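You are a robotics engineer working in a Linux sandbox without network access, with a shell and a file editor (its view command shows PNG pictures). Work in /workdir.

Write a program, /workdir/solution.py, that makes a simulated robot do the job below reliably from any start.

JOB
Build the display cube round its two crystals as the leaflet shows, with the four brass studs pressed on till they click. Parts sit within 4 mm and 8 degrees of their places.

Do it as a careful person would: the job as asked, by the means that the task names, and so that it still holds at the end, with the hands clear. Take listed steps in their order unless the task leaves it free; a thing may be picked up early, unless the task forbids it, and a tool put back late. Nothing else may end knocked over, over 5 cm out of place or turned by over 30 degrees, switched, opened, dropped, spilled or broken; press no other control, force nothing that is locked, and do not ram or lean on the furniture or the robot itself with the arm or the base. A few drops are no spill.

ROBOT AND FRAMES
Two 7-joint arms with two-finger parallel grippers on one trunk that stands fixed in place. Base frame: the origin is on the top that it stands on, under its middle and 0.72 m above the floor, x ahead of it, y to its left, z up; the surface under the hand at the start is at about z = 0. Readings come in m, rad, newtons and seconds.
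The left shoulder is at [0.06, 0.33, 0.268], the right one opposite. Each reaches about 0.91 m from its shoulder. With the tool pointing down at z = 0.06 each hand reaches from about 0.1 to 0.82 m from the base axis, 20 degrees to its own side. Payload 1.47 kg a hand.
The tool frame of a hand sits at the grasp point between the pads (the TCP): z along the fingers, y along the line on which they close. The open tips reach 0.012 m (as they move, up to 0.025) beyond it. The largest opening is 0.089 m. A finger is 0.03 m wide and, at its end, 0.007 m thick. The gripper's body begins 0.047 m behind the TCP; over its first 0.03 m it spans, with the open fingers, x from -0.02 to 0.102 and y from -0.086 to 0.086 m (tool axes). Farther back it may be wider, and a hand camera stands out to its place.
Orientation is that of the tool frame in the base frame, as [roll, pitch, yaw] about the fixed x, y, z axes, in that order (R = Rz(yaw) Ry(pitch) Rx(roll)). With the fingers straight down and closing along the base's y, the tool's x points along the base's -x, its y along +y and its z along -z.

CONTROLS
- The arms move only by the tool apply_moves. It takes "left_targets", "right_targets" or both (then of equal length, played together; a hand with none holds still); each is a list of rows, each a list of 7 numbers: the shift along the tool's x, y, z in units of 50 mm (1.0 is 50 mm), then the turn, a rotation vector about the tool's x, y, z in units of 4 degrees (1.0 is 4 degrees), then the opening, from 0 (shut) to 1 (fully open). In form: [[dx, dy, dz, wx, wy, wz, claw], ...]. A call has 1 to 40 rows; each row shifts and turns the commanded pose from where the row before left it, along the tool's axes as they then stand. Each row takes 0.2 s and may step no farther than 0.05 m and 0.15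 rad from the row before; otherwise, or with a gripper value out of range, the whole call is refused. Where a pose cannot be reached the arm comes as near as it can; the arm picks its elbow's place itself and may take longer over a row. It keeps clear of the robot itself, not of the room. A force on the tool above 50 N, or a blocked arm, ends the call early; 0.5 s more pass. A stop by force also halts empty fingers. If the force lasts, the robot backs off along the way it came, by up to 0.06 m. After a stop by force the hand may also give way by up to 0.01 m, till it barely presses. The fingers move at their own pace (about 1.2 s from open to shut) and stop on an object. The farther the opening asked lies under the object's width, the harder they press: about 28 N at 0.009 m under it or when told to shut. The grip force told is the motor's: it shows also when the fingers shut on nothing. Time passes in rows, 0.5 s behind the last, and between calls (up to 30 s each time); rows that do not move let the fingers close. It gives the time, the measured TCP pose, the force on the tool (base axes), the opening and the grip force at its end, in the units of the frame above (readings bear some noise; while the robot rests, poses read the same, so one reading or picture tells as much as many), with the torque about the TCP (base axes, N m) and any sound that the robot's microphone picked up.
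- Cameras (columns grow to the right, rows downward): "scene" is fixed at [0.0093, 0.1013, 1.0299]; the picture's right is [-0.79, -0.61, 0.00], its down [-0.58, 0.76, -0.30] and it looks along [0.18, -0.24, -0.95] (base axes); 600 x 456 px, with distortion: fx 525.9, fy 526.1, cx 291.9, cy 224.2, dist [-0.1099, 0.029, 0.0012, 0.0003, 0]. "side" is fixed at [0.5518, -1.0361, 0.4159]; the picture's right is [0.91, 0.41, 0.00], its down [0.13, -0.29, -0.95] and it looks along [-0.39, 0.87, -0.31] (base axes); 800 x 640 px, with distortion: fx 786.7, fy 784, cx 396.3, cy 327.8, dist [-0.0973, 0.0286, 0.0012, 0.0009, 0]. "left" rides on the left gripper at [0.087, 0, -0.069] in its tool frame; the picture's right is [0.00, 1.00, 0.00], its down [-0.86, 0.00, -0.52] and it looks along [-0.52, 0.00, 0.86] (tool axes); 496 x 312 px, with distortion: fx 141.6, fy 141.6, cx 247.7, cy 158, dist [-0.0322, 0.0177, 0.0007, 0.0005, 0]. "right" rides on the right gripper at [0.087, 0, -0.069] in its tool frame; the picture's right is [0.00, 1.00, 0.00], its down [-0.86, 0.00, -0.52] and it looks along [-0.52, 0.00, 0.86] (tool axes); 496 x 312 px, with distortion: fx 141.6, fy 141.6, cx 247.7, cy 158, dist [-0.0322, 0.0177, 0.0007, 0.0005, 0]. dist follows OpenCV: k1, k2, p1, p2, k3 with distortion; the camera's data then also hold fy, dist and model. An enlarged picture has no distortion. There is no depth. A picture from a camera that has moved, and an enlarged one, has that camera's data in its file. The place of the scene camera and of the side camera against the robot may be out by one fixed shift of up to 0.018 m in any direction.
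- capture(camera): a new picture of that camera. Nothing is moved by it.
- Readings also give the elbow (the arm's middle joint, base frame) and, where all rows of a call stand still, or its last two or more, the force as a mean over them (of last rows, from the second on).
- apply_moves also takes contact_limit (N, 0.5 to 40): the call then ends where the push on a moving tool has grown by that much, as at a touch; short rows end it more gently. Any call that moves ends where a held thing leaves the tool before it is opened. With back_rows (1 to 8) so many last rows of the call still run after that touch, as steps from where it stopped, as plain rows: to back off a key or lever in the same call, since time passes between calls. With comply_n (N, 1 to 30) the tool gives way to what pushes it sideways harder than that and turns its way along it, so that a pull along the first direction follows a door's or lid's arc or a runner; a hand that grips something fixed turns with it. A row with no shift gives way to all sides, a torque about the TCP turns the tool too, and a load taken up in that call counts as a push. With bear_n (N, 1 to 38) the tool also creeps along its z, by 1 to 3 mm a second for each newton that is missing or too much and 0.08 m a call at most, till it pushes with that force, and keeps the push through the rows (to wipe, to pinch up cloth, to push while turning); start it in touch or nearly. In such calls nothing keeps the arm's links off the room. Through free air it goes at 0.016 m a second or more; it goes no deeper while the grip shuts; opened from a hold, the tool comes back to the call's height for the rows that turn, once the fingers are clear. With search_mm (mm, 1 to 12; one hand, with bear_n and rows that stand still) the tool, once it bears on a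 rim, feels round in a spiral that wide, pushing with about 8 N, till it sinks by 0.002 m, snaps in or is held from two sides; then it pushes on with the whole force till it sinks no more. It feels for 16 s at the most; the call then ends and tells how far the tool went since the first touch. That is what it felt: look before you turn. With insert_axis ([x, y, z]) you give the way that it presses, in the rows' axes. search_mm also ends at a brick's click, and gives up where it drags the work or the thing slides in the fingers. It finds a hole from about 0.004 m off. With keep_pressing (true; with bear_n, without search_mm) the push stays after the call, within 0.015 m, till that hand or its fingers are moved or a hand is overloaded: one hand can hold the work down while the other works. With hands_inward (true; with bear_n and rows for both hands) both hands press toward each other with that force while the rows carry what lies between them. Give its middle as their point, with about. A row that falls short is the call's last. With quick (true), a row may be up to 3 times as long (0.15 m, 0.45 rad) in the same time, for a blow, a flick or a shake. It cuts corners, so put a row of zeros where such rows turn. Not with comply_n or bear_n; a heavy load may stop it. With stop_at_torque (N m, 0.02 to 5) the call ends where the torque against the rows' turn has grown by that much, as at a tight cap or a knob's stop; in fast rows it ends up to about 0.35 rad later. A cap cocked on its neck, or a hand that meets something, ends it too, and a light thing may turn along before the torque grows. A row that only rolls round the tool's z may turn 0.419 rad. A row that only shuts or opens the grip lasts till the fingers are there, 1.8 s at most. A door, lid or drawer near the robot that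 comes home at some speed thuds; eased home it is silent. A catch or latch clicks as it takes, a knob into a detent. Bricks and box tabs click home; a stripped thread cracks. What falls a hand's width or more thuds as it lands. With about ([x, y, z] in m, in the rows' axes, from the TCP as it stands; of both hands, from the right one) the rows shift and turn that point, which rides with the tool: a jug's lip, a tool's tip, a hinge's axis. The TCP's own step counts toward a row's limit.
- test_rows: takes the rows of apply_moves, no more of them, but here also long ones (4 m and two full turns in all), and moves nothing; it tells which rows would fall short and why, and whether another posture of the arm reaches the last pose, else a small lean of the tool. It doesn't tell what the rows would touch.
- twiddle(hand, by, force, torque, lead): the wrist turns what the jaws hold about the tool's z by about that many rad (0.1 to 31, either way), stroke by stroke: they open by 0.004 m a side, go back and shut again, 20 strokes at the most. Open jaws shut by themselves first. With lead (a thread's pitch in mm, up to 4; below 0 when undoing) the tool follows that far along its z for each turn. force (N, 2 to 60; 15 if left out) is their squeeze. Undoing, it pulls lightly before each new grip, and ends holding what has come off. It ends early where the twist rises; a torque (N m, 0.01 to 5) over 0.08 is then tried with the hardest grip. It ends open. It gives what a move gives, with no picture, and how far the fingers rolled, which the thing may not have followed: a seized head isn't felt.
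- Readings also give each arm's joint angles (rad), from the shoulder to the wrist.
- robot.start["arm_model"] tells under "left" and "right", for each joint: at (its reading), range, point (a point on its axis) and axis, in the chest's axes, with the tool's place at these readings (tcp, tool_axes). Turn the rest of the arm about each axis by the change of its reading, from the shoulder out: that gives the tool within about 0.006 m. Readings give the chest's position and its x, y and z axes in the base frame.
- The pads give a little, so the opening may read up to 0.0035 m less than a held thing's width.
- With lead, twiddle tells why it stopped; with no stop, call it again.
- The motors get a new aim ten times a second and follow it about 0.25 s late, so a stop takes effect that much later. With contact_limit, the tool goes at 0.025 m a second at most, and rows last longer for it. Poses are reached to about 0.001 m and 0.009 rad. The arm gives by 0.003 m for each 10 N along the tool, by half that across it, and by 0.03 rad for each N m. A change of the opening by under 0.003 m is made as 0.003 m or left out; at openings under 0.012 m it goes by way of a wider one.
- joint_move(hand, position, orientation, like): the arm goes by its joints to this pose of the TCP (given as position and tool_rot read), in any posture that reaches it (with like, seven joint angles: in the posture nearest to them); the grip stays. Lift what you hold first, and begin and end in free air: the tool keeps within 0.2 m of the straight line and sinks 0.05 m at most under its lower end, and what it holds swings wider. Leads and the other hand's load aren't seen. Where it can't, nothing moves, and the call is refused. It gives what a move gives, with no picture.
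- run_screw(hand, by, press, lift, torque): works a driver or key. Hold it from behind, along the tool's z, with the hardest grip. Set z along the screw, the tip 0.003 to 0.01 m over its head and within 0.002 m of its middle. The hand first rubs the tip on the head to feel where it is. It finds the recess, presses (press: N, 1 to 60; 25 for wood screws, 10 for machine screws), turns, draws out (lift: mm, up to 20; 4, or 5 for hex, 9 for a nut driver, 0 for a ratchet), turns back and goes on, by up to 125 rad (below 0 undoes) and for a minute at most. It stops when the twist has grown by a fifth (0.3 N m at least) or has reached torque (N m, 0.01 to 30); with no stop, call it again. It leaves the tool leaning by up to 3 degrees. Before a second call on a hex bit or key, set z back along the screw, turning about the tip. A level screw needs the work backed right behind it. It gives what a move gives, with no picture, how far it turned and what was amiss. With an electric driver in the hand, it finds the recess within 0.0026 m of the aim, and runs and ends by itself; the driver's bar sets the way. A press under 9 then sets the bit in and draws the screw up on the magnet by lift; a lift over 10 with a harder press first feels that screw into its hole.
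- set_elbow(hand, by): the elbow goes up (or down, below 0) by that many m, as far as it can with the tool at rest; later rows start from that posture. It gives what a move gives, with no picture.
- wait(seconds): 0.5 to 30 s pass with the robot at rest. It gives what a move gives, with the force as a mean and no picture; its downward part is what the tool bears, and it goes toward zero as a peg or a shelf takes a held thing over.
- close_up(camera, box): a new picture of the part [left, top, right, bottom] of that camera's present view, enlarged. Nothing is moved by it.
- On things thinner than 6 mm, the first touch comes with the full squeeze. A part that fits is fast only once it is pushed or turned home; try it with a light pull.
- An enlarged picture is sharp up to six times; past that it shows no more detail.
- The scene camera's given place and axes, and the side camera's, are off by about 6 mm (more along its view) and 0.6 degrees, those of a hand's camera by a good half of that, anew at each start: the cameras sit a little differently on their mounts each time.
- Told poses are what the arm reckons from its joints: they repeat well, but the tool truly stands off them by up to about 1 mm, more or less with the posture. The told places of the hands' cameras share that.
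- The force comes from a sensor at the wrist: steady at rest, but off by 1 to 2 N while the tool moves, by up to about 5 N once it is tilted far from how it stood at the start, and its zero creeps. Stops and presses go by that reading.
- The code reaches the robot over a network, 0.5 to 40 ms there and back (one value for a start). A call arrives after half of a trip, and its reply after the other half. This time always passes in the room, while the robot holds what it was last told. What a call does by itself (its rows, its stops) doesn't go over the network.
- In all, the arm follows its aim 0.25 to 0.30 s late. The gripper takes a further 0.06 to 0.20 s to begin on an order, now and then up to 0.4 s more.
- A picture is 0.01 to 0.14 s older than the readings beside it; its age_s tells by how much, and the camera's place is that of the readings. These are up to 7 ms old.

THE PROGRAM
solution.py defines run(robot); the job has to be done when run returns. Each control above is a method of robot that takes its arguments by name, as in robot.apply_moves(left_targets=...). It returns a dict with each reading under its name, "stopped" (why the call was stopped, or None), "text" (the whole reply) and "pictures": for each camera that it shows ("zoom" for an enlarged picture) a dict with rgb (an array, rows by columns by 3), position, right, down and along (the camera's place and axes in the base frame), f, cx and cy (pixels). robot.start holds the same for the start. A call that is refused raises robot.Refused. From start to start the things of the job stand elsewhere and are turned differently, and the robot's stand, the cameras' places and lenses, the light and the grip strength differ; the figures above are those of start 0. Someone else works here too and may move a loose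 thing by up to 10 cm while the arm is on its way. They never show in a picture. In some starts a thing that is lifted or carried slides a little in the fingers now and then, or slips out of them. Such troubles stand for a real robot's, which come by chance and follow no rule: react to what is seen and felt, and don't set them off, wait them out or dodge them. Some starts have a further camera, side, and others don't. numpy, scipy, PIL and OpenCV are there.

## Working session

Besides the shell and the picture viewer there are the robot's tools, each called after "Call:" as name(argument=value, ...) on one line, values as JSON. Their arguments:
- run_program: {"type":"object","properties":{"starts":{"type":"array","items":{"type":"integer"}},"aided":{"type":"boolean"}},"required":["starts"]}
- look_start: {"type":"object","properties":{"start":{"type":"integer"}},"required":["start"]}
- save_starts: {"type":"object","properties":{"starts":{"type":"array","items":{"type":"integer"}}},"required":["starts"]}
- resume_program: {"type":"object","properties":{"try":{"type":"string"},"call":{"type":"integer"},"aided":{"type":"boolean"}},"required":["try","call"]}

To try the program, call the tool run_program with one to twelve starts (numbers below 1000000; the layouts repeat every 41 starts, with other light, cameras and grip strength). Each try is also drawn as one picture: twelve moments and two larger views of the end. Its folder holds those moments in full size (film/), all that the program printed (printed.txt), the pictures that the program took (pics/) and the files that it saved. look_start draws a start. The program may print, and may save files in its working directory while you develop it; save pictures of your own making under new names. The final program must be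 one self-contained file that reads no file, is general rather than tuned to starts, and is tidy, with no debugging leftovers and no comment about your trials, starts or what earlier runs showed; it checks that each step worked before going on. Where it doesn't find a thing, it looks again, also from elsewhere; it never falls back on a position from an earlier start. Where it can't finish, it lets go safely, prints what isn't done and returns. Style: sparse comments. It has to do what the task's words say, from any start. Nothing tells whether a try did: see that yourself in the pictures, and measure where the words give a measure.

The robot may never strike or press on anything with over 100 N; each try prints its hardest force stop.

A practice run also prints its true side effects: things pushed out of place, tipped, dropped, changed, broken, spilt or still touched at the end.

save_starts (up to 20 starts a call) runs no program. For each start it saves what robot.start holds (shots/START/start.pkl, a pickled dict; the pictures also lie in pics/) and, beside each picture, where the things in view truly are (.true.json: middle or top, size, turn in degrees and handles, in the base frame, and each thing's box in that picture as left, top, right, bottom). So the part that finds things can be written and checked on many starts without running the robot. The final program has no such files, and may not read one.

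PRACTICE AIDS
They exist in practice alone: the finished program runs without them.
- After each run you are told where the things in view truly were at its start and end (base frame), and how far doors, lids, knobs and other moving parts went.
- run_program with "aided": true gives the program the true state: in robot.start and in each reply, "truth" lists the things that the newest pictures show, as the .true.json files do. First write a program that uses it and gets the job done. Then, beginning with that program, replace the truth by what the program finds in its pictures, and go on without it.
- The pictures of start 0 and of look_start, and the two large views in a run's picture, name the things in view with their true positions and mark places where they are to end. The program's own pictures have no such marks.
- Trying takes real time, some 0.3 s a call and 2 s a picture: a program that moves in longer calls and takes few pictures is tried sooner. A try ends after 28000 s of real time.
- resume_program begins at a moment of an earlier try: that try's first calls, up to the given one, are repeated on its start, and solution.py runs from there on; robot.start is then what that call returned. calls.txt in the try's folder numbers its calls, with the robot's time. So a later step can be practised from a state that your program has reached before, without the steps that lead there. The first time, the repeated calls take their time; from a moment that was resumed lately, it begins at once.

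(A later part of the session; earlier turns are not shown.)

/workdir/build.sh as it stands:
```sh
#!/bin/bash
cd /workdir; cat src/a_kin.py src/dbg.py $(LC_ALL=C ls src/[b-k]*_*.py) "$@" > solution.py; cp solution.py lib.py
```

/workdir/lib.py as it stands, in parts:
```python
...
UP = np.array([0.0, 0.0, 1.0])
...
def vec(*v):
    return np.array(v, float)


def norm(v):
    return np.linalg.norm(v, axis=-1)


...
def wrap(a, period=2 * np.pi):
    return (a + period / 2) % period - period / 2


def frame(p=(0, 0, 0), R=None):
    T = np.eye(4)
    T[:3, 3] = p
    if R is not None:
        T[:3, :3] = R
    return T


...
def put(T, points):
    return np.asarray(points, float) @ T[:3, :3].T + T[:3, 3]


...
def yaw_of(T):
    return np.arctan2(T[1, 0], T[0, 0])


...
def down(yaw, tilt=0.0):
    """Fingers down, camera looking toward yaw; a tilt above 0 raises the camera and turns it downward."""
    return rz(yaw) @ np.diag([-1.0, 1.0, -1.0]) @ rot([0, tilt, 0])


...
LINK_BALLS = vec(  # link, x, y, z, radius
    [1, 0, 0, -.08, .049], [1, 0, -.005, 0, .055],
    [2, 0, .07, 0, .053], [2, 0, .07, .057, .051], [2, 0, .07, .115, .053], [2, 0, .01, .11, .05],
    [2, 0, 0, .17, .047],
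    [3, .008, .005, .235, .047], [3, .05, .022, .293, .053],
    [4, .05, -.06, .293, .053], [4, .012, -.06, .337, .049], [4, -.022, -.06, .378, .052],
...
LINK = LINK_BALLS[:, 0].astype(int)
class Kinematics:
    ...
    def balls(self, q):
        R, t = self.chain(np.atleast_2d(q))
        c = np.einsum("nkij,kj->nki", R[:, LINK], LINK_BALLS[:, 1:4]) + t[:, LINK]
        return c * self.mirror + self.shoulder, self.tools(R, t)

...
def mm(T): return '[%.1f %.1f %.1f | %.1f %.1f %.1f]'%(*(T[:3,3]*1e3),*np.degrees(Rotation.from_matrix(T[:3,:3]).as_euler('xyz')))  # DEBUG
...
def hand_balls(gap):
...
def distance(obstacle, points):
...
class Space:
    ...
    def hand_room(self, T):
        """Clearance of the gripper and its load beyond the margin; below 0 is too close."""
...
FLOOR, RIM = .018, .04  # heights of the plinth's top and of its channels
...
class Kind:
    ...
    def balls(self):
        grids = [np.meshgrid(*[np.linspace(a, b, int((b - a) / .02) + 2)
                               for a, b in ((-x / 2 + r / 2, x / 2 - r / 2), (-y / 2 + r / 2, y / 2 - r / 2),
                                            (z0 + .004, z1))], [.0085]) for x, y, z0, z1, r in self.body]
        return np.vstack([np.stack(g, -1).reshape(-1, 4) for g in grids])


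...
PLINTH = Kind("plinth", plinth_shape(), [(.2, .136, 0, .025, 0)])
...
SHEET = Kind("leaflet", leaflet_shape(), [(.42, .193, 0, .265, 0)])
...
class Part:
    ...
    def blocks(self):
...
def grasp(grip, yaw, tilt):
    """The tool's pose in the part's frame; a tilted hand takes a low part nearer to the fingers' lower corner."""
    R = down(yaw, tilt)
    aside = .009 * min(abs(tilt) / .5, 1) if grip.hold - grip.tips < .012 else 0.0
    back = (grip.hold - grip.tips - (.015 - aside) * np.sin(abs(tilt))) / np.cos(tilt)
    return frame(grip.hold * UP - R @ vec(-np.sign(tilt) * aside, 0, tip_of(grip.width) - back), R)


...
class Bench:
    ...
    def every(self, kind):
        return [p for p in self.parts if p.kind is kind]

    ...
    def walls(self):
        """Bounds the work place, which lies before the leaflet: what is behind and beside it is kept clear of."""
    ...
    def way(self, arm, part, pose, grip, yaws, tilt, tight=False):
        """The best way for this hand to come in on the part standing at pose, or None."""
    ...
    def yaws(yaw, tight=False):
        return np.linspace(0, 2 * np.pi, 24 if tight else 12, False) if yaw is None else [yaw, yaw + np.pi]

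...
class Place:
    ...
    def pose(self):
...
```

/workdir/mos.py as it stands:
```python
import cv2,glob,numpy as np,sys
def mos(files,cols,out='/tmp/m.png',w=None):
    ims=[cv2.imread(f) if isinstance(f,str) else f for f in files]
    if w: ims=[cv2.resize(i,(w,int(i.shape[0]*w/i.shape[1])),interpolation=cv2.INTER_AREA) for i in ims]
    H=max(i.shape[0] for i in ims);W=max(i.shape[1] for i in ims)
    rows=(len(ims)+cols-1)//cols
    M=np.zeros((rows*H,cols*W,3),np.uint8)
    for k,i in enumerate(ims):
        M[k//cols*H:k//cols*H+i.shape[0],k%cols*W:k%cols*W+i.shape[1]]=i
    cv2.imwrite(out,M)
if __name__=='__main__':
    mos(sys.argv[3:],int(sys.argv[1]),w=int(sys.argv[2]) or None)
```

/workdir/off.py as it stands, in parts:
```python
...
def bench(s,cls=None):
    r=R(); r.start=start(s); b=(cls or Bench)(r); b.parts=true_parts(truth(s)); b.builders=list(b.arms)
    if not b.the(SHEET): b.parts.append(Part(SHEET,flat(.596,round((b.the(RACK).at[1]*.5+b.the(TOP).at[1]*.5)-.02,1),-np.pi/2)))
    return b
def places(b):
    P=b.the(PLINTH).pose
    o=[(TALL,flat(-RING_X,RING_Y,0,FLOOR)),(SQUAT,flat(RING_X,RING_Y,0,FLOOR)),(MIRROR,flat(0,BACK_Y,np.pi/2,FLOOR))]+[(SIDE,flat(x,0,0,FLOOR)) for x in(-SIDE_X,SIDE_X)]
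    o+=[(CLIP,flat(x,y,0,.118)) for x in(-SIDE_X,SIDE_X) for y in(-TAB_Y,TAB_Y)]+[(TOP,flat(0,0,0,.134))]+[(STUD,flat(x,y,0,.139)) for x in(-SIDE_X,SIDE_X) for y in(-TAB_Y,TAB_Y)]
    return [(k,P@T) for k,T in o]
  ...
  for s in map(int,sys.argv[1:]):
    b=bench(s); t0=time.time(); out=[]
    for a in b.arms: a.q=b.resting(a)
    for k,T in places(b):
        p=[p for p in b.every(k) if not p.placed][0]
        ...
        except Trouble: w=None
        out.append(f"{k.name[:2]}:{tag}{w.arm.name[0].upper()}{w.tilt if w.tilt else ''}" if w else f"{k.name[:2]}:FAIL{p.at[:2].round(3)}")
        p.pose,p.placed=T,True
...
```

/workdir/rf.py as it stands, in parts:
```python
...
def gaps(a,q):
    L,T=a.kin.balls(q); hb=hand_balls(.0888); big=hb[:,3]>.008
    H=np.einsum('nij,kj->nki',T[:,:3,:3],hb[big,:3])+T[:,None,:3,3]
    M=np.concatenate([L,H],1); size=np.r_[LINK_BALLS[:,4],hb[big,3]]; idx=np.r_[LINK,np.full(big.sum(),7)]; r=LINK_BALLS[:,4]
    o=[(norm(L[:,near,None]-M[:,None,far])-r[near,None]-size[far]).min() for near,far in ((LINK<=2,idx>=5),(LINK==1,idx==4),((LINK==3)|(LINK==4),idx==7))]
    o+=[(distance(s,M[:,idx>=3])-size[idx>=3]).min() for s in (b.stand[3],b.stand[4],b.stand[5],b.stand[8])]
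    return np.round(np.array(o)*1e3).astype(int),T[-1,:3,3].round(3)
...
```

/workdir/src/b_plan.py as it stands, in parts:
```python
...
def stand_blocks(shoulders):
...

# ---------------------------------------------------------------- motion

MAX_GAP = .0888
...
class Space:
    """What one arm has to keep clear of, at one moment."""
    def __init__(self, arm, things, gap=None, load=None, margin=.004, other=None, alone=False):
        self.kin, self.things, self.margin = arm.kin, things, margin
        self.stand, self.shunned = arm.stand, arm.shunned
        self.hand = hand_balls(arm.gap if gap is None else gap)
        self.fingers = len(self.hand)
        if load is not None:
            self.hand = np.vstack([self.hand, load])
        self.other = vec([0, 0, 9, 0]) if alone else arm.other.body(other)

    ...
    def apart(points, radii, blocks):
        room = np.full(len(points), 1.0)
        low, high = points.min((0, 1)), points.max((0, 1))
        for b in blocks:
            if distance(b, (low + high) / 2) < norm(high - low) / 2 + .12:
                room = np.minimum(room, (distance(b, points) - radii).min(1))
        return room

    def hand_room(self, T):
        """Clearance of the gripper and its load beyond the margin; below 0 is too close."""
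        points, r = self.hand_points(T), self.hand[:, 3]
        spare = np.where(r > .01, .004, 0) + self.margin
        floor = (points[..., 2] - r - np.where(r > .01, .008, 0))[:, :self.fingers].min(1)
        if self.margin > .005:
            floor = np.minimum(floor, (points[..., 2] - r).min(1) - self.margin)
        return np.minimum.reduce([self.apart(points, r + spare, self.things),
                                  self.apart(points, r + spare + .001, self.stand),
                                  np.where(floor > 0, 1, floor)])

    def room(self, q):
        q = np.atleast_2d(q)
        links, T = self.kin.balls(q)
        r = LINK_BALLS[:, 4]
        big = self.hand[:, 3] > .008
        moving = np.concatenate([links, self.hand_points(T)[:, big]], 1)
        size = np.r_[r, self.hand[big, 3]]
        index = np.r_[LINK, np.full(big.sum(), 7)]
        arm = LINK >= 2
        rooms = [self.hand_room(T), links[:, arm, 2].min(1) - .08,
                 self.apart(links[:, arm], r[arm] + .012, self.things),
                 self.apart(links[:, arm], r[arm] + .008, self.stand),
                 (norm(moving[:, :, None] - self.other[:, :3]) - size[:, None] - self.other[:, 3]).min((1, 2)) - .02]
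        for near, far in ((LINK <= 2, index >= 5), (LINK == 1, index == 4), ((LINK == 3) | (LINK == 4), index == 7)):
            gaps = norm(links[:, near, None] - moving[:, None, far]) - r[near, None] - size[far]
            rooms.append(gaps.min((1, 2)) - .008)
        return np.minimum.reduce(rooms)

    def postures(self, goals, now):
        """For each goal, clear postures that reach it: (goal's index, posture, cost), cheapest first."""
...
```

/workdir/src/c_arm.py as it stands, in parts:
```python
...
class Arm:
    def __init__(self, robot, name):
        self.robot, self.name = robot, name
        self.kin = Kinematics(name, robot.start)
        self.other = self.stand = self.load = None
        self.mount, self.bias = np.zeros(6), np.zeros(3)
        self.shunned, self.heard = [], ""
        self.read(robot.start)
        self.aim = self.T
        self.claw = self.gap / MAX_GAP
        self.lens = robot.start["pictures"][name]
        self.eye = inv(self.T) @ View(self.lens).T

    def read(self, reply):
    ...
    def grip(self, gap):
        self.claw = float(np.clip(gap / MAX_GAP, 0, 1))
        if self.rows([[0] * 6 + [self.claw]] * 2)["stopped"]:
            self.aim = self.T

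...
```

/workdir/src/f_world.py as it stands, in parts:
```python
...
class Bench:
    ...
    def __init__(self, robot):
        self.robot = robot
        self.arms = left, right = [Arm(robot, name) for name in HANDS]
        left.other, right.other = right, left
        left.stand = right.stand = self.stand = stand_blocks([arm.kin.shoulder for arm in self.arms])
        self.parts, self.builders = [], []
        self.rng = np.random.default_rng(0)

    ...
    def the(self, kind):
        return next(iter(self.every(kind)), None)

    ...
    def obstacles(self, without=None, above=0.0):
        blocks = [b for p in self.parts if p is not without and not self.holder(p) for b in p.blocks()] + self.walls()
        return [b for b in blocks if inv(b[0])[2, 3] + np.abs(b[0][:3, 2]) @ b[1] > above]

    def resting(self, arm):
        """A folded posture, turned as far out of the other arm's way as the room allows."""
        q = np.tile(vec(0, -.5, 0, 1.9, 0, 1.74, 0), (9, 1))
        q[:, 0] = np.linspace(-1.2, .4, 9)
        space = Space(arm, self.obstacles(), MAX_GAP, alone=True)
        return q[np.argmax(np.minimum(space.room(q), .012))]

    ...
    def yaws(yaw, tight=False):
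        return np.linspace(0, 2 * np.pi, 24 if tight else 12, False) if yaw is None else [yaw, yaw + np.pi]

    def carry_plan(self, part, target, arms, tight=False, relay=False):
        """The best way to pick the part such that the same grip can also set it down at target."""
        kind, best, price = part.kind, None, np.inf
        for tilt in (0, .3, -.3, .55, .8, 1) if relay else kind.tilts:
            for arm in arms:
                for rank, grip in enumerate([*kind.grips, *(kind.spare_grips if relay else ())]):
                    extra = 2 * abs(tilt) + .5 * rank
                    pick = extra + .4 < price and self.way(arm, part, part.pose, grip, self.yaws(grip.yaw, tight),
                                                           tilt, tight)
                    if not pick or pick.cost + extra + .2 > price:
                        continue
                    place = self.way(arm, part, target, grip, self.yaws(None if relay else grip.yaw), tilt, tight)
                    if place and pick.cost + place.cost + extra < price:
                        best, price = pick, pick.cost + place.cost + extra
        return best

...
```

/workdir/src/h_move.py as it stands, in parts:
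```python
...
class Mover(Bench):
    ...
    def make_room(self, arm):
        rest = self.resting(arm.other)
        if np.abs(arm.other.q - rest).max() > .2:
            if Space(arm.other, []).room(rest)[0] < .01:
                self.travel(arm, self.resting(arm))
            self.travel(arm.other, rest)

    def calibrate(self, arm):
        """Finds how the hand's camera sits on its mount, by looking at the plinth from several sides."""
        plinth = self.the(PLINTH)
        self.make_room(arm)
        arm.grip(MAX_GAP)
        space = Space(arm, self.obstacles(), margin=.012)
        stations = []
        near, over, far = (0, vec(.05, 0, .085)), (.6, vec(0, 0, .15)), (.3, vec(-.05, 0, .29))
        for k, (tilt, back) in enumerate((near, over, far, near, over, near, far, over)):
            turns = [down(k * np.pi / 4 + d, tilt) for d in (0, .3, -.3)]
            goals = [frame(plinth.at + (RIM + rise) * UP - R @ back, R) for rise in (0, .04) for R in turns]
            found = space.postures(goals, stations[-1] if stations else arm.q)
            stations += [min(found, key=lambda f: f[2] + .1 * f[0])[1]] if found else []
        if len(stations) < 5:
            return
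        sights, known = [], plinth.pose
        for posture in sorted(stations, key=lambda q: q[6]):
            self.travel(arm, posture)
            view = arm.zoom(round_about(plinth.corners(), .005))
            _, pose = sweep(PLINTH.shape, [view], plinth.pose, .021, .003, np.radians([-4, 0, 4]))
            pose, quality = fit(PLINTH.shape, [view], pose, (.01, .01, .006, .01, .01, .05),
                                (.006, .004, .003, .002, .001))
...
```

```bash
cd /workdir
python3 - <<'EOF'
def sub(f,a,b,n=1):
    s=open(f).read(); assert s.count(a)>=1,(f,a); open(f,'w').write(s.replace(a,b,n))
sub('src/b_plan.py','''# ---------------------------------------------------------------- motion
''','''def guard_balls(shoulders):
    """The zones round the arms' feet that the robot itself won't let a hand into."""
    return np.vstack([vec([.017, 0, .06, .07], [.009, 0, .13, .061], [.005, 0, .16, .061], [.003, 0, .19, .064])
                      + [x, y, 0, 0] for x, y, _ in shoulders])


# ---------------------------------------------------------------- motion
''')
sub('src/b_plan.py','''        self.stand, self.shunned = arm.stand, arm.shunned
''','''        self.stand, self.guard, self.shunned = arm.stand, arm.guard, arm.shunned
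''')
sub('src/b_plan.py','''        return np.minimum.reduce([self.apart(points, r + spare, self.things),
                                  self.apart(points, r + spare + .001, self.stand),
''','''        guarded = norm(points[:, :self.fingers, None] - self.guard[:, :3]) - self.guard[:, 3] - r[:self.fingers, None]
        return np.minimum.reduce([self.apart(points, r + spare, self.things),
                                  self.apart(points, r + spare + .001, self.stand),
                                  guarded.min((1, 2)) - min(self.margin, .006) + .0015,
''')
sub('src/b_plan.py','''.min((1, 2)) - .02]''','''.min((1, 2)) - .024]''')
sub('src/b_plan.py','''rooms.append(gaps.min((1, 2)) - .008)''','''rooms.append(gaps.min((1, 2)) - .021)''')
sub('src/c_arm.py','self.other = self.stand = self.load = None','self.other = self.stand = self.guard = self.load = None')
sub('src/f_world.py','''        left.stand = right.stand = self.stand = stand_blocks([arm.kin.shoulder for arm in self.arms])
''','''        shoulders = [arm.kin.shoulder for arm in self.arms]
        left.stand = right.stand = self.stand = stand_blocks(shoulders)
        left.guard = right.guard = guard_balls(shoulders)
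''')
sub('src/f_world.py','''24 if tight else 12''','''36 if tight else 12''')
sub('src/f_world.py','''for tilt in (0, .3, -.3, .55, .8, 1) if relay else kind.tilts:''','''for tilt in (0, .3, -.3, .55, .8, 1) + tight * (-.45, -.6, .7, .9, 1.1) if relay else kind.tilts:''')
s=open('src/h_move.py').read()
i=s.index('        space = Space(arm, self.obstacles(), margin=.012)\n        stations'); j=s.index('        if len(stations) < 5')
s=s[:i]+'        stations = self.stations(arm)\n'+s[j:]
s=s.replace('''    def calibrate(self, arm):''','''    def stations(self, arm):
        """Postures from which the camera sees the plinth from all round, from near and far."""
        space = Space(arm, self.obstacles(), MAX_GAP, margin=.012, other=self.resting(arm.other))
        near, over, far = (0, vec(.05, 0, .085)), (.6, vec(0, 0, .15)), (.3, vec(-.05, 0, .29))
        chosen = []
        for k, first in enumerate((near, over, far, near, over, near, far, over)):
            goals = [frame(self.the(PLINTH).at + (RIM + rise) * UP - R @ back, R)
                     for tilt, back in (first, near, over) for rise in (0, .04)
                     for R in [down(k * np.pi / 4 + d, tilt) for d in (0, .3, -.3)]]
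            found = space.postures(goals, chosen[-1] if chosen else arm.q)
            chosen += [min(found, key=lambda f: f[2] + .1 * f[0])[1]] if found else []
        return chosen

    def calibrate(self, arm):''')
s=s.replace('''        self.make_room(arm)
        arm.grip(MAX_GAP)
        stations = self.stations(arm)
        if len(stations) < 5:
            return
''','''        stations = self.stations(arm)
        if len(stations) < 4:
            return
        self.make_room(arm)
        arm.grip(MAX_GAP)
''')
open('src/h_move.py','w').write(s)
s=open('off.py').read()
s=s.replace('''b=bench(s); t0=time.time(); out=[]
    for a in b.arms: a.q=b.resting(a)
''','''b=bench(s,Job); t0=time.time(); out=[]
    for a in b.arms: a.q=b.resting(a)
    ns=[len(b.stations(a)) for a in b.arms]; b.builders=[a for a,n in zip(b.arms,ns) if n>=4]; out.append(str(ns))
''')
s=s.replace("{w.tilt if w.tilt else ''}","{w.tilt or ''}").replace('f"{k.name[:2]}:{tag}','f"{k.name[0]}{tag}')
open('off.py','w').write(s)
EOF
./build.sh; export OMP_NUM_THREADS=1 OPENBLAS_NUM_THREADS=1; (timeout 560 python3 off.py $(seq 0 2 39) > /tmp/o0.txt 2>&1 &) ; timeout 560 python3 off.py $(seq 1 2 39) > /tmp/o1.txt 2>&1; sleep 5; sort -n /tmp/o0.txt /tmp/o1.txt
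```

```text
0 [8, 8] t*L-0.3 sL mL sR sR-0.25 c*L0.3 c*pL0.8 cR-0.2 c*L-0.3 tR sR-0.2 sL-0.2 s*R1 s*R0.8 9s
1 [8, 8] tL s*R-0.3 mL-0.25 sL0.5 sL0.5 cR cR cL0.2 c*L0.55 tL sL sL-0.2 s*L-0.3 st:FAIL[0.072 0.018] 12s
2 [8, 8] tL sL mL sR sR cL-0.2 cL cL cR-0.2 tR sL-0.2 s*L-0.3 sL0.2 s*L-0.3 5s
3 [8, 8] tR sL-0.2 mL sL-0.25 sL0.5 cR0.2 cL cL cL tL s*R0.55 sL sR s*!R-0.3 11s
4 [7, 4] tR0.2 s*L-0.3 mL sL-0.25 sL-0.25 cl:FAIL[0.146 0.259] c*R0.55 cR cR tL-0.2 sL-0.2 sL-0.2 sR s*R-0.3 14s
5 [8, 8] tR0.2 sR mL sL-0.25 sL0.5 c*pL c*pL0.55 cL-0.2 c*L-0.3 tL sL-0.2 sR sL s*L0.8 8s
6 [8, 8] tL-0.2 sL mL sR sL-0.25 c*L cR cR-0.2 c*R0.55 tR s*L0.55 sL0.2 sL-0.2 s*R0.8 8s
7 [8, 8] tR sL mL sL-0.25 sR0.5 cL-0.2 cL cL cL tL s*R-0.3 s*R-0.3 s*R0.8 sL 6s
8 [8, 8] tL sR mL sR sL cL-0.2 cL-0.2 cL-0.2 c*L-0.3 tR s*R0.8 s*L-0.3 sR-0.2 sL0.2 5s
9 [8, 8] tL sL mL sR sR-0.25 cL-0.2 cL c*L0.55 cR-0.2 tL sL s*L0.55 sL-0.2 sL 6s
10 [8, 8] tL sL mL sR sR cR c*pL c*R0.8 cL tL s*!L-0.6 sL s*L0.55 sR 10s
11 [8, 8] tR sL-0.2 mL sL-0.25 sL-0.25 cR c*R-0.3 cR cR tL sR0.2 s*R0.55 sR sL-0.2 7s
12 [8, 8] t*L0.3 sL mL sL0.5 sR-0.25 c*L c*R0.8 cL cR tL sR-0.2 sR sR s!L 10s
13 [8, 8] tR sR mL sL sL cL cL cR cR0.2 tL sL-0.2 sR sL-0.2 sL-0.2 4s
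14 [8, 8] tR sL mL sL0.5 sR c*L-0.3 cL cL-0.2 cL tR sL-0.2 s*R-0.3 sL-0.2 sL 5s
15 [7, 3] tL-0.2 sL0.2 mL sL-0.25 sL-0.25 c*pL1 c*L0.8 c*L0.55 cL tL-0.2 s*R0.8 s*R0.3 sL-0.2 sL-0.2 7s
16 [8, 8] tR sR-0.2 mL sL-0.25 sL-0.25 cR cL cL cL tL sL s*L-0.3 sR-0.2 sR-0.2 5s
17 [8, 8] tL sL mL sR-0.25 sR cL cL cL c*L-0.3 tR sR sL st:FAIL[ 0.088 -0.26 ] sL 12s
18 [8, 3] t*L0.55 sL0.2 mL sL sL-0.25 c*pL-0.3 c*L0.8 cL-0.2 cL tL s*L0.8 s*L0.8 sL-0.2 sL-0.2 7s
19 [8, 8] tL sL mL sR-0.25 si:FAIL[0.204 0.234] c*L-0.3 cL c*L-0.3 c*L tR sR sL sL0.2 sL 8s
20 [8, 8] tL sL mR sL0.5 sR c*L-0.3 c*R0.55 c*L0.3 cR tL s*R0.8 s*R0.8 sL sR 8s
21 [8, 7] tL sL mL sR-0.25 sL cL-0.2 cL c*R0.55 cR-0.2 tR-0.2 sL-0.2 s*R0.8 sR s*!R0.9 11s
22 [8, 8] tL sL mL sR sR cL cL cL-0.2 c*L0.55 tR sR sL sL-0.2 sL 6s
23 [8, 8] t*R-0.3 sL mL sL-0.25 sL0.5 cR c*L-0.3 c*pL-0.3 cL tL sL-0.2 sL-0.2 sL s*R0.8 8s
24 [6, 6] tR sR0.2 mi:FAIL[0.353 0.494] sL-0.25 sL0.5 cR cR cR-0.2 cl:FAIL[0.114 0.119] tR-0.2 sL sL-0.2 sR st:FAIL[ 0.524 -0.032] 19s
25 [8, 8] tL s*R-0.3 mL sR sR c*L1 c*pL-0.3 cL0.2 c*L0.8 tL sL sL-0.2 s*L-0.3 sL 8s
26 [6, 7] tR sR mL sL-0.25 sL-0.25 c*L0.55 cL-0.2 cR-0.2 cR tR s*L-0.3 s*L-0.3 sR-0.2 sR 8s
27 [8, 7] tL sL mL sR sL-0.25 cL c*R-0.3 c*R0.8 c*L0.3 tR-0.2 s*R0.55 sL s*R0.8 sL0.2 9s
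28 [8, 8] tR sL mL si:FAIL[0.287 0.44 ] sL0.5 cR-0.2 cL-0.2 cL c*L-0.3 tR sR s*L-0.3 sL sL 7s
29 [8, 8] tL sL mL sL0.5 sR-0.25 cR c*L-0.3 cL0.2 cL tR sL s*L0.55 sL sL 6s
30 [8, 8] t*R-0.3 sL mL sL-0.25 sL-0.25 c*R-0.3 c*L0.55 c*L-0.3 c*L-0.3 t*pR sL-0.2 sL sL sL 9s
31 [7, 8] tR s*L-0.3 mL sL-0.25 sL0.5 cR-0.2 cL c*R0.8 c*L-0.3 tR sL-0.2 sL sL sL-0.2 8s
32 [7, 6] t*L0.8 sR0.2 mL sL-0.25 sL-0.25 c*R0.3 cL-0.2 cR cR tL sL-0.2 sL sR sL 11s
33 [8, 8] tL-0.2 sR mL sL0.5 sR-0.25 cL cL cL-0.2 c*L-0.3 tL sL s*L0.55 sR sL 8s
34 [8, 8] tL sL mL sR sR c*L0.8 c*pL-0.3 c*L-0.3 c*L0.8 tL sL-0.2 sL sL s*L-0.3 10s
35 [8, 8] tL sL mL sR sL-0.25 c*R0.55 c*R-0.3 cl:FAIL[ 0.15  -0.327] cL-0.2 tL sL-0.2 sL sL-0.2 sL 14s
36 [6, 8] tR sR mL sL-0.25 sL0.5 cR-0.2 cR cL-0.2 cL tR sR sL s*!L0.9 sL 10s
37 [8, 8] tL sL mL sR sR-0.25 cL0.2 c*L0.3 c*L cR tR sL s*L-0.3 sL0.2 sL-0.2 7s
38 [8, 8] tR sL mL sL-0.25 sL-0.25 cL0.2 cL-0.2 c*R-0.3 c*pR-0.3 tL sL sR sL-0.2 sL 6s
39 [8, 8] tR sR mL0.5 sL-0.25 sL-0.25 cL-0.2 c!R-0.2 c*pR cL tR sL sL-0.2 sL-0.2 sL 10s
```

```bash
cd /workdir && cat > why.py <<'EOF'
from off import *
s,name,idx=int(sys.argv[1]),sys.argv[2],int(sys.argv[3])
b=bench(s,Job)
for a in b.arms: a.q=b.resting(a)
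n=0
for k,T in places(b):
    p=[p for p in b.every(k) if not p.placed][0]
    if k.name.startswith(name):
        if n==idx: break
        n+=1
    p.pose,p.placed=T,True
print('part',mm(p.pose),'target',mm(T),'sheet',mm(b.the(SHEET).pose))
def why(arm,pose,grip,yaws,tilt,tight):
    opening=grip.width+(.009 if tight else .016); ob=b.obstacles(p,pose[2,3]+grip.tips-.001)
    sp=Space(arm,ob,opening,margin=.0015 if tight else .004,other=b.resting(arm.other))
    tools=np.array([grasp(grip,y,tilt) for y in yaws]); hr=sp.hand_room(pose@tools)
    if hr.max()<=0: return 'hand%.0f'%(hr.max()*1e3)
    G=pose@tools[hr>0]
    if not sp.postures(G,arm.q):
        room=sp.room; sp.room=lambda q:np.ones(len(q)); f=sp.postures(G,arm.q); sp.room=room
        if not f: return 'ik'
        q=np.array([x[1] for x in f]); r=sp.room(q); q=q[r.argmax()][None]
        L,TT=arm.kin.balls(q); m=LINK>=2
        a=[sp.apart(L[:,m],LINK_BALLS[m,4]+.012,sp.things)[0],sp.apart(L[:,m],LINK_BALLS[m,4]+.008,sp.stand)[0],L[0,m,2].min()-.08]
        return 'room%.0f%s'%(r.max()*1e3,(['T','S','F']+['self'])[int(np.argmin([abs(x-r.max()) for x in a]+[1e-6]))])
    return 'OK' if b.way(arm,p,pose,grip,yaws,tilt,tight) else 'slide'
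for arm in b.arms:
  for grip in [*k.grips,*k.spare_grips]:
    for what,pose in(('pick',p.pose),('place',T)):
        print(arm.name[0],grip.width,what,' '.join('%s:%s'%(t,why(arm,pose,grip,b.yaws(grip.yaw,True),t,True)) for t in (-.6,-.45,-.25,-.12,0,.12,.25,.5,.7,.9,1.1)))
EOF
for a in "4 clip 0" "19 side 1" "24 mirror 0" "24 clip 3" "24 stud 3" "28 side 0" "35 clip 2" "1 stud 3" "17 stud 2"; do echo "== $a"; python3 why.py $a; done 2>&1 | cut -c1-210
```

```text
== 4 clip 0
part [146.0 259.0 0.0 | 0.0 0.0 180.0] target [220.9 388.5 118.0 | 0.0 0.0 -80.0] sheet [582.0 303.0 0.0 | 0.0 0.0 -90.0]
l 0.0132 pick -0.6:ik -0.45:ik -0.25:ik -0.12:hand-5 0:hand-12 0.12:hand-5 0.25:hand-5 0.5:ik 0.7:ik 0.9:OK 1.1:OK
l 0.0132 place -0.6:OK -0.45:OK -0.25:OK -0.12:ik 0:ik 0.12:ik 0.25:OK 0.5:OK 0.7:OK 0.9:OK 1.1:OK
l 0.02 pick -0.6:hand-23 -0.45:hand-18 -0.25:hand-5 -0.12:hand-5 0:hand-13 0.12:hand-10 0.25:hand-10 0.5:hand-11 0.7:hand-33 0.9:hand-40 1.1:hand-43
l 0.02 place -0.6:hand-5 -0.45:hand-4 -0.25:hand-5 -0.12:hand-6 0:hand-4 0.12:hand-6 0.25:hand-5 0.5:hand-5 0.7:hand-6 0.9:hand-6 1.1:hand-6
l 0.005 pick -0.6:ik -0.45:ik -0.25:ik -0.12:ik 0:hand-5 0.12:hand-5 0.25:hand-0 0.5:ik 0.7:OK 0.9:OK 1.1:OK
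l 0.005 place -0.6:OK -0.45:OK -0.25:OK -0.12:ik 0:ik 0.12:ik 0.25:OK 0.5:OK 0.7:OK 0.9:OK 1.1:OK
r 0.0132 pick -0.6:OK -0.45:OK -0.25:room-26self -0.12:hand-5 0:hand-12 0.12:hand-5 0.25:hand-5 0.5:slide 0.7:OK 0.9:room-18S 1.1:room-9F
r 0.0132 place -0.6:ik -0.45:ik -0.25:ik -0.12:ik 0:ik 0.12:ik 0.25:ik 0.5:room-83self 0.7:ik 0.9:ik 1.1:ik
r 0.02 pick -0.6:hand-23 -0.45:hand-18 -0.25:hand-5 -0.12:hand-5 0:hand-13 0.12:hand-10 0.25:hand-10 0.5:hand-11 0.7:hand-33 0.9:hand-40 1.1:hand-43
r 0.02 place -0.6:hand-5 -0.45:hand-4 -0.25:hand-5 -0.12:hand-6 0:hand-4 0.12:hand-6 0.25:hand-5 0.5:hand-5 0.7:hand-6 0.9:hand-6 1.1:hand-6
r 0.005 pick -0.6:OK -0.45:OK -0.25:room-21self -0.12:room-58self 0:hand-5 0.12:hand-5 0.25:hand-0 0.5:slide 0.7:OK 0.9:OK 1.1:OK
r 0.005 place -0.6:OK -0.45:OK -0.25:slide -0.12:room-15self 0:ik 0.12:room-14self 0.25:slide 0.5:OK 0.7:OK 0.9:OK 1.1:OK
== 19 side 1
part [204.0 234.0 10.0 | 0.0 0.0 -95.0] target [157.7 30.3 18.0 | 0.0 0.0 116.0] sheet [596.0 0.0 0.0 | 0.0 0.0 -90.0]
l 0.005 pick -0.6:OK -0.45:room-7S -0.25:ik -0.12:ik 0:ik 0.12:ik 0.25:ik 0.5:slide 0.7:OK 0.9:OK 1.1:OK
l 0.005 place -0.6:OK -0.45:OK -0.25:OK -0.12:OK 0:OK 0.12:OK 0.25:OK 0.5:OK 0.7:OK 0.9:OK 1.1:OK
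r 0.005 pick -0.6:OK -0.45:OK -0.25:slide -0.12:slide 0:room-9self 0.12:room-10self 0.25:room-12self 0.5:room-2self 0.7:OK 0.9:OK 1.1:OK
r 0.005 place -0.6:OK -0.45:OK -0.25:OK -0.12:OK 0:OK 0.12:OK 0.25:OK 0.5:OK 0.7:OK 0.9:OK 1.1:OK
== 24 mirror 0
part [353.0 494.0 10.0 | 0.0 0.0 3.0] target [164.6 206.9 18.0 | 0.0 0.0 177.0] sheet [596.0 200.0 0.0 | 0.0 0.0 -90.0]
l 0.005 pick -0.6:OK -0.45:OK -0.25:OK -0.12:OK 0:OK 0.12:OK 0.25:OK 0.5:OK 0.7:OK 0.9:OK 1.1:OK
l 0.005 place -0.6:OK -0.45:slide -0.25:ik -0.12:ik 0:ik 0.12:ik 0.25:ik 0.5:slide 0.7:OK 0.9:OK 1.1:OK
r 0.005 pick -0.6:ik -0.45:ik -0.25:ik -0.12:ik 0:ik 0.12:ik 0.25:ik 0.5:ik 0.7:ik 0.9:OK 1.1:OK
r 0.005 place -0.6:slide -0.45:slide -0.25:room-3self -0.12:room-31self 0:room-52self 0.12:room-31self 0.25:room-24self 0.5:room-14self 0.7:slide 0.9:slide 1.1:OK
== 24 clip 3
part [114.0 119.0 0.0 | 0.0 0.0 110.0] target [192.1 283.8 118.0 | 0.0 0.0 87.0] sheet [596.0 200.0 0.0 | 0.0 0.0 -90.0]
l 0.0132 pick -0.6:room-12S -0.45:ik -0.25:ik -0.12:hand-7 0:hand-12 0.12:hand-16 0.25:hand-21 0.5:hand-6 0.7:ik 0.9:hand-11 1.1:hand-22
l 0.0132 place -0.6:OK -0.45:room-7self -0.25:hand-0 -0.12:ik 0:ik 0.12:ik 0.25:ik 0.5:room-37S 0.7:OK 0.9:OK 1.1:OK
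l 0.02 pick -0.6:hand-1 -0.45:hand-9 -0.25:hand-19 -0.12:hand-16 0:hand-14 0.12:hand-16 0.25:hand-19 0.5:hand-7 0.7:hand-1 0.9:hand-4 1.1:hand-6
l 0.02 place -0.6:hand-5 -0.45:hand-4 -0.25:hand-5 -0.12:hand-6 0:hand-4 0.12:hand-6 0.25:hand-5 0.5:hand-5 0.7:hand-6 0.9:hand-6 1.1:hand-6
l 0.005 pick -0.6:OK -0.45:OK -0.25:slide -0.12:ik 0:hand-3 0.12:ik 0.25:OK 0.5:OK 0.7:OK 0.9:OK 1.1:OK
l 0.005 place -0.6:OK -0.45:slide -0.25:ik -0.12:ik 0:ik 0.12:ik 0.25:ik 0.5:OK 0.7:OK 0.9:OK 1.1:OK
r 0.0132 pick -0.6:room-23S -0.45:OK -0.25:OK -0.12:hand-7 0:hand-12 0.12:hand-16 0.25:hand-21 0.5:hand-6 0.7:room-38S 0.9:hand-11 1.1:hand-22
r 0.0132 place -0.6:room-4self -0.45:room-22self -0.25:hand-0 -0.12:room-57self 0:room-65self 0.12:room-70self 0.25:room-88self 0.5:room-61self 0.7:room-36self 0.9:room-9self 1.1:OK
r 0.02 pick -0.6:hand-1 -0.45:hand-9 -0.25:hand-19 -0.12:hand-16 0:hand-14 0.12:hand-16 0.25:hand-19 0.5:hand-7 0.7:hand-1 0.9:hand-4 1.1:hand-6
r 0.02 place -0.6:hand-5 -0.45:hand-4 -0.25:hand-5 -0.12:hand-6 0:hand-4 0.12:hand-6 0.25:hand-5 0.5:hand-5 0.7:hand-6 0.9:hand-6 1.1:hand-6
r 0.005 pick -0.6:OK -0.45:OK -0.25:OK -0.12:slide 0:hand-3 0.12:OK 0.25:OK 0.5:OK 0.7:OK 0.9:OK 1.1:OK
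r 0.005 place -0.6:room-3self -0.45:room-22self -0.25:room-39self -0.12:room-48self 0:room-55self 0.12:room-45self 0.25:room-37self 0.5:room-32self 0.7:room-27self 0.9:room-7self 1.1:OK
== 24 stud 3
part [524.0 -32.0 0.0 | 0.0 0.0 -75.0] target [192.1 283.8 139.0 | 0.0 0.0 87.0] sheet [596.0 200.0 0.0 | 0.0 0.0 -90.0]
l 0.016 pick -0.6:hand-7 -0.45:hand-8 -0.25:hand-6 -0.12:hand-9 0:hand-13 0.12:hand-13 0.25:hand-6 0.5:hand-8 0.7:hand-5 0.9:hand-2 1.1:ik
l 0.016 place -0.6:OK -0.45:OK -0.25:ik -0.12:ik 0:ik 0.12:ik 0.25:ik 0.5:OK 0.7:OK 0.9:OK 1.1:OK
r 0.016 pick -0.6:hand-7 -0.45:hand-8 -0.25:hand-6 -0.12:hand-9 0:hand-13 0.12:hand-13 0.25:hand-6 0.5:hand-8 0.7:hand-5 0.9:hand-2 1.1:OK
r 0.016 place -0.6:room-3self -0.45:room-21self -0.25:room-38self -0.12:room-48self 0:room-54self 0.12:room-45self 0.25:room-38self 0.5:room-32self 0.7:room-26self 0.9:room-6self 1.1:OK
== 28 side 0
part [287.0 440.0 10.0 | 0.0 0.0 -110.0] target [153.4 134.0 18.0 | 0.0 0.0 -67.0] sheet [596.0 100.0 0.0 | 0.0 0.0 -90.0]
l 0.005 pick -0.6:OK -0.45:OK -0.25:OK -0.12:OK 0:ik 0.12:OK 0.25:OK 0.5:OK 0.7:OK 0.9:OK 1.1:OK
l 0.005 place -0.6:OK -0.45:ik -0.25:ik -0.12:ik 0:ik 0.12:ik 0.25:ik 0.5:ik 0.7:room-3S 0.9:room-27S 1.1:room-31S
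r 0.005 pick -0.6:ik -0.45:ik -0.25:ik -0.12:ik 0:ik 0.12:ik 0.25:ik 0.5:ik 0.7:ik 0.9:ik 1.1:ik
r 0.005 place -0.6:OK -0.45:OK -0.25:OK -0.12:OK 0:OK 0.12:OK 0.25:OK 0.5:OK 0.7:room-3S 0.9:room-40S 1.1:room-61S
== 35 clip 2
part [150.0 -327.0 0.0 | 0.0 0.0 71.0] target [230.0 -128.2 118.0 | 0.0 0.0 -90.0] sheet [546.0 -50.0 0.0 | 0.0 0.0 -90.0]
l 0.0132 pick -0.6:hand-9 -0.45:hand-10 -0.25:hand-17 -0.12:hand-30 0:hand-41 0.12:hand-49 0.25:hand-50 0.5:hand-31 0.7:hand-9 0.9:hand-8 1.1:hand-6
l 0.0132 place -0.6:OK -0.45:OK -0.25:OK -0.12:OK 0:OK 0.12:OK 0.25:OK 0.5:OK 0.7:OK 0.9:OK 1.1:OK
l 0.02 pick -0.6:hand-25 -0.45:hand-31 -0.25:hand-38 -0.12:hand-43 0:hand-49 0.12:hand-43 0.25:hand-38 0.5:hand-30 0.7:hand-21 0.9:hand-18 1.1:hand-16
l 0.02 place -0.6:hand-5 -0.45:hand-4 -0.25:hand-5 -0.12:hand-6 0:hand-4 0.12:hand-6 0.25:hand-5 0.5:hand-5 0.7:hand-6 0.9:hand-6 1.1:hand-6
l 0.005 pick -0.6:hand-12 -0.45:hand-12 -0.25:hand-13 -0.12:hand-20 0:hand-26 0.12:hand-24 0.25:hand-19 0.5:hand-19 0.7:hand-12 0.9:hand-9 1.1:hand-6
l 0.005 place -0.6:OK -0.45:OK -0.25:OK -0.12:OK 0:OK 0.12:OK 0.25:OK 0.5:OK 0.7:OK 0.9:OK 1.1:OK
r 0.0132 pick -0.6:hand-9 -0.45:hand-10 -0.25:hand-17 -0.12:hand-30 0:hand-41 0.12:hand-49 0.25:hand-50 0.5:hand-31 0.7:hand-9 0.9:hand-8 1.1:hand-6
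r 0.0132 place -0.6:OK -0.45:OK -0.25:OK -0.12:OK 0:OK 0.12:OK 0.25:OK 0.5:OK 0.7:OK 0.9:OK 1.1:OK
r 0.02 pick -0.6:hand-25 -0.45:hand-31 -0.25:hand-38 -0.12:hand-43 0:hand-49 0.12:hand-43 0.25:hand-38 0.5:hand-30 0.7:hand-21 0.9:hand-18 1.1:hand-16
r 0.02 place -0.6:hand-5 -0.45:hand-4 -0.25:hand-5 -0.12:hand-6 0:hand-4 0.12:hand-6 0.25:hand-5 0.5:hand-5 0.7:hand-6 0.9:hand-6 1.1:hand-6
r 0.005 pick -0.6:hand-12 -0.45:hand-12 -0.25:hand-13 -0.12:hand-20 0:hand-26 0.12:hand-24 0.25:hand-19 0.5:hand-19 0.7:hand-12 0.9:hand-9 1.1:hand-6
r 0.005 place -0.6:OK -0.45:OK -0.25:OK -0.12:OK 0:OK 0.12:OK 0.25:OK 0.5:OK 0.7:OK 0.9:OK 1.1:OK
== 1 stud 3
part [72.0 18.0 0.0 | 0.0 0.0 -73.0] target [285.4 87.0 139.0 | 0.0 0.0 6.0] sheet [596.0 0.0 0.0 | 0.0 0.0 -90.0]
l 0.016 pick -0.6:hand-14 -0.45:hand-22 -0.25:hand-27 -0.12:hand-24 0:hand-31 0.12:hand-24 0.25:hand-27 0.5:hand-20 0.7:hand-12 0.9:hand-12 1.1:hand-8
l 0.016 place -0.6:OK -0.45:OK -0.25:OK -0.12:OK 0:OK 0.12:OK 0.25:OK 0.5:OK 0.7:OK 0.9:OK 1.1:OK
r 0.016 pick -0.6:hand-14 -0.45:hand-22 -0.25:hand-27 -0.12:hand-24 0:hand-31 0.12:hand-24 0.25:hand-27 0.5:hand-20 0.7:hand-12 0.9:hand-12 1.1:hand-8
r 0.016 place -0.6:OK -0.45:OK -0.25:OK -0.12:OK 0:OK 0.12:OK 0.25:OK 0.5:OK 0.7:OK 0.9:OK 1.1:OK
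== 17 stud 2
part [88.0 -260.0 0.0 | 0.0 0.0 86.0] target [280.0 -78.2 139.0 | 0.0 0.0 -90.0] sheet [588.0 45.0 0.0 | 0.0 0.0 -91.0]
l 0.016 pick -0.6:hand-7 -0.45:hand-6 -0.25:hand-22 -0.12:hand-29 0:hand-35 0.12:hand-28 0.25:hand-23 0.5:hand-21 0.7:hand-13 0.9:hand-6 1.1:hand-3
l 0.016 place -0.6:OK -0.45:OK -0.25:OK -0.12:OK 0:OK 0.12:OK 0.25:OK 0.5:OK 0.7:OK 0.9:OK 1.1:OK
r 0.016 pick -0.6:hand-7 -0.45:hand-6 -0.25:hand-22 -0.12:hand-29 0:hand-35 0.12:hand-28 0.25:hand-23 0.5:hand-21 0.7:hand-13 0.9:hand-6 1.1:hand-3
r 0.016 place -0.6:OK -0.45:OK -0.25:OK -0.12:OK 0:OK 0.12:OK 0.25:OK 0.5:OK 0.7:OK 0.9:OK 1.1:OK
```

```bash
cd /workdir && cat >> why.py <<'EOF'
if len(sys.argv)>4:
    from pr import part as pn
    grip=k.grips[0]; op=float(sys.argv[4]); hb=hand_balls(op); nm=pn(hb)
    ob=[(q.kind.name[:5],x) for q in b.parts if q is not p for x in q.blocks()]+[('wall',x) for x in b.walls()]+[('st%d'%i,x) for i,x in enumerate(b.stand)]
    for tilt in (-.6,.7,.9,1.1):
        out=[]
        for y in b.yaws(grip.yaw,True):
            P=put(p.pose@grasp(grip,y,tilt),hb[:,:3]); d=np.array([distance(x,P)-hb[:,3] for _,x in ob]+[(norm(P[:,None]-b.arms[0].guard[:,:3])-b.arms[0].guard[:,3]).min(1)-hb[:,3]]); i,j=np.unravel_index(d.argmin(),d.shape)
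            out.append((round(d.min()*1e3),round(np.degrees(wrap(y+yaw_of(p.pose)))),(ob+[('guard',0)])[i][0],str(nm[j])))
        print(tilt,sorted(out)[::-1][:4])
EOF
python3 why.py 1 stud 3 .025 | tail -4; python3 why.py 17 stud 2 .025 | tail -4;python3 why.py 17 stud 2 .088 | tail -4;python3 why.py 35 clip 2 .088 | tail -4; python3 - <<'EOF'
import cv2
a=cv2.imread('/workdir/shots/1/pics/000_scene.png'); import glob; print(glob.glob('/workdir/shots/1/pics/*.png'))
from mos import mos
mos([a,cv2.resize(a[200:400,200:460],None,fx=2.28,fy=2.28,interpolation=cv2.INTER_CUBIC)],2)
EOF
```

```text
-0.6 [(-8, -83, 'st1', 'link'), (-18, -93, 'top p', 'body'), (-19, -73, 'st1', 'link'), (-26, -103, 'top p', 'body')]
0.7 [(-6, 97, 'side ', 'link'), (-13, 107, 'st1', 'link'), (-13, 87, 'top p', 'body'), (-19, -53, 'st2', 'body')]
0.9 [(-6, 97, 'side ', 'link'), (-6, -73, 'st2', 'body'), (-8, 107, 'st0', 'link'), (-8, -83, 'st0', 'link')]
1.1 [(-4, -73, 'st0', 'finger'), (-6, 107, 'st0', 'link'), (-6, 97, 'side ', 'link'), (-9, -63, 'plint', 'link')]
-0.6 [(-7, -94, 'guard', 'tip'), (-7, -104, 'guard', 'tip'), (-9, -84, 'guard', 'tip'), (-9, -114, 'guard', 'tip')]
0.7 [(-13, 116, 'guard', 'finger'), (-14, 106, 'guard', 'cam'), (-14, 46, 'guard', 'cam'), (-15, 96, 'guard', 'cam')]
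0.9 [(-6, 86, 'guard', 'tip'), (-6, 76, 'guard', 'tip'), (-8, 96, 'guard', 'tip'), (-8, 66, 'guard', 'tip')]
1.1 [(-3, 86, 'guard', 'tip'), (-3, 76, 'guard', 'tip'), (-6, 96, 'guard', 'tip'), (-6, 66, 'guard', 'tip')]
-0.6 [(5, -94, 'guard', 'tip'), (5, -104, 'guard', 'tip'), (-3, -84, 'guard', 'tip'), (-3, -114, 'guard', 'tip')]
0.7 [(-14, 106, 'guard', 'cam'), (-15, 96, 'guard', 'cam'), (-15, 86, 'guard', 'cam'), (-15, 76, 'guard', 'cam')]
0.9 [(10, 86, 'guard', 'tip'), (10, 76, 'guard', 'tip'), (3, 96, 'guard', 'tip'), (3, 66, 'guard', 'tip')]
1.1 [(14, 86, 'guard', 'tip'), (14, 76, 'guard', 'tip'), (8, 96, 'guard', 'tip'), (7, 66, 'guard', 'tip')]
-0.6 [(-6, 161, 'guard', 'tip'), (-85, -19, 'guard', 'body')]
0.7 [(-7, -19, 'guard', 'cam'), (-83, 161, 'guard', 'body')]
0.9 [(-1, -19, 'guard', 'tip'), (-90, 161, 'guard', 'body')]
1.1 [(3, -19, 'guard', 'tip'), (-89, 161, 'guard', 'body')]
['/workdir/shots/1/pics/000_scene.png', '/workdir/shots/1/pics/000_left.png', '/workdir/shots/1/pics/000_right.png', '/workdir/shots/1/pics/000_side.png']
```

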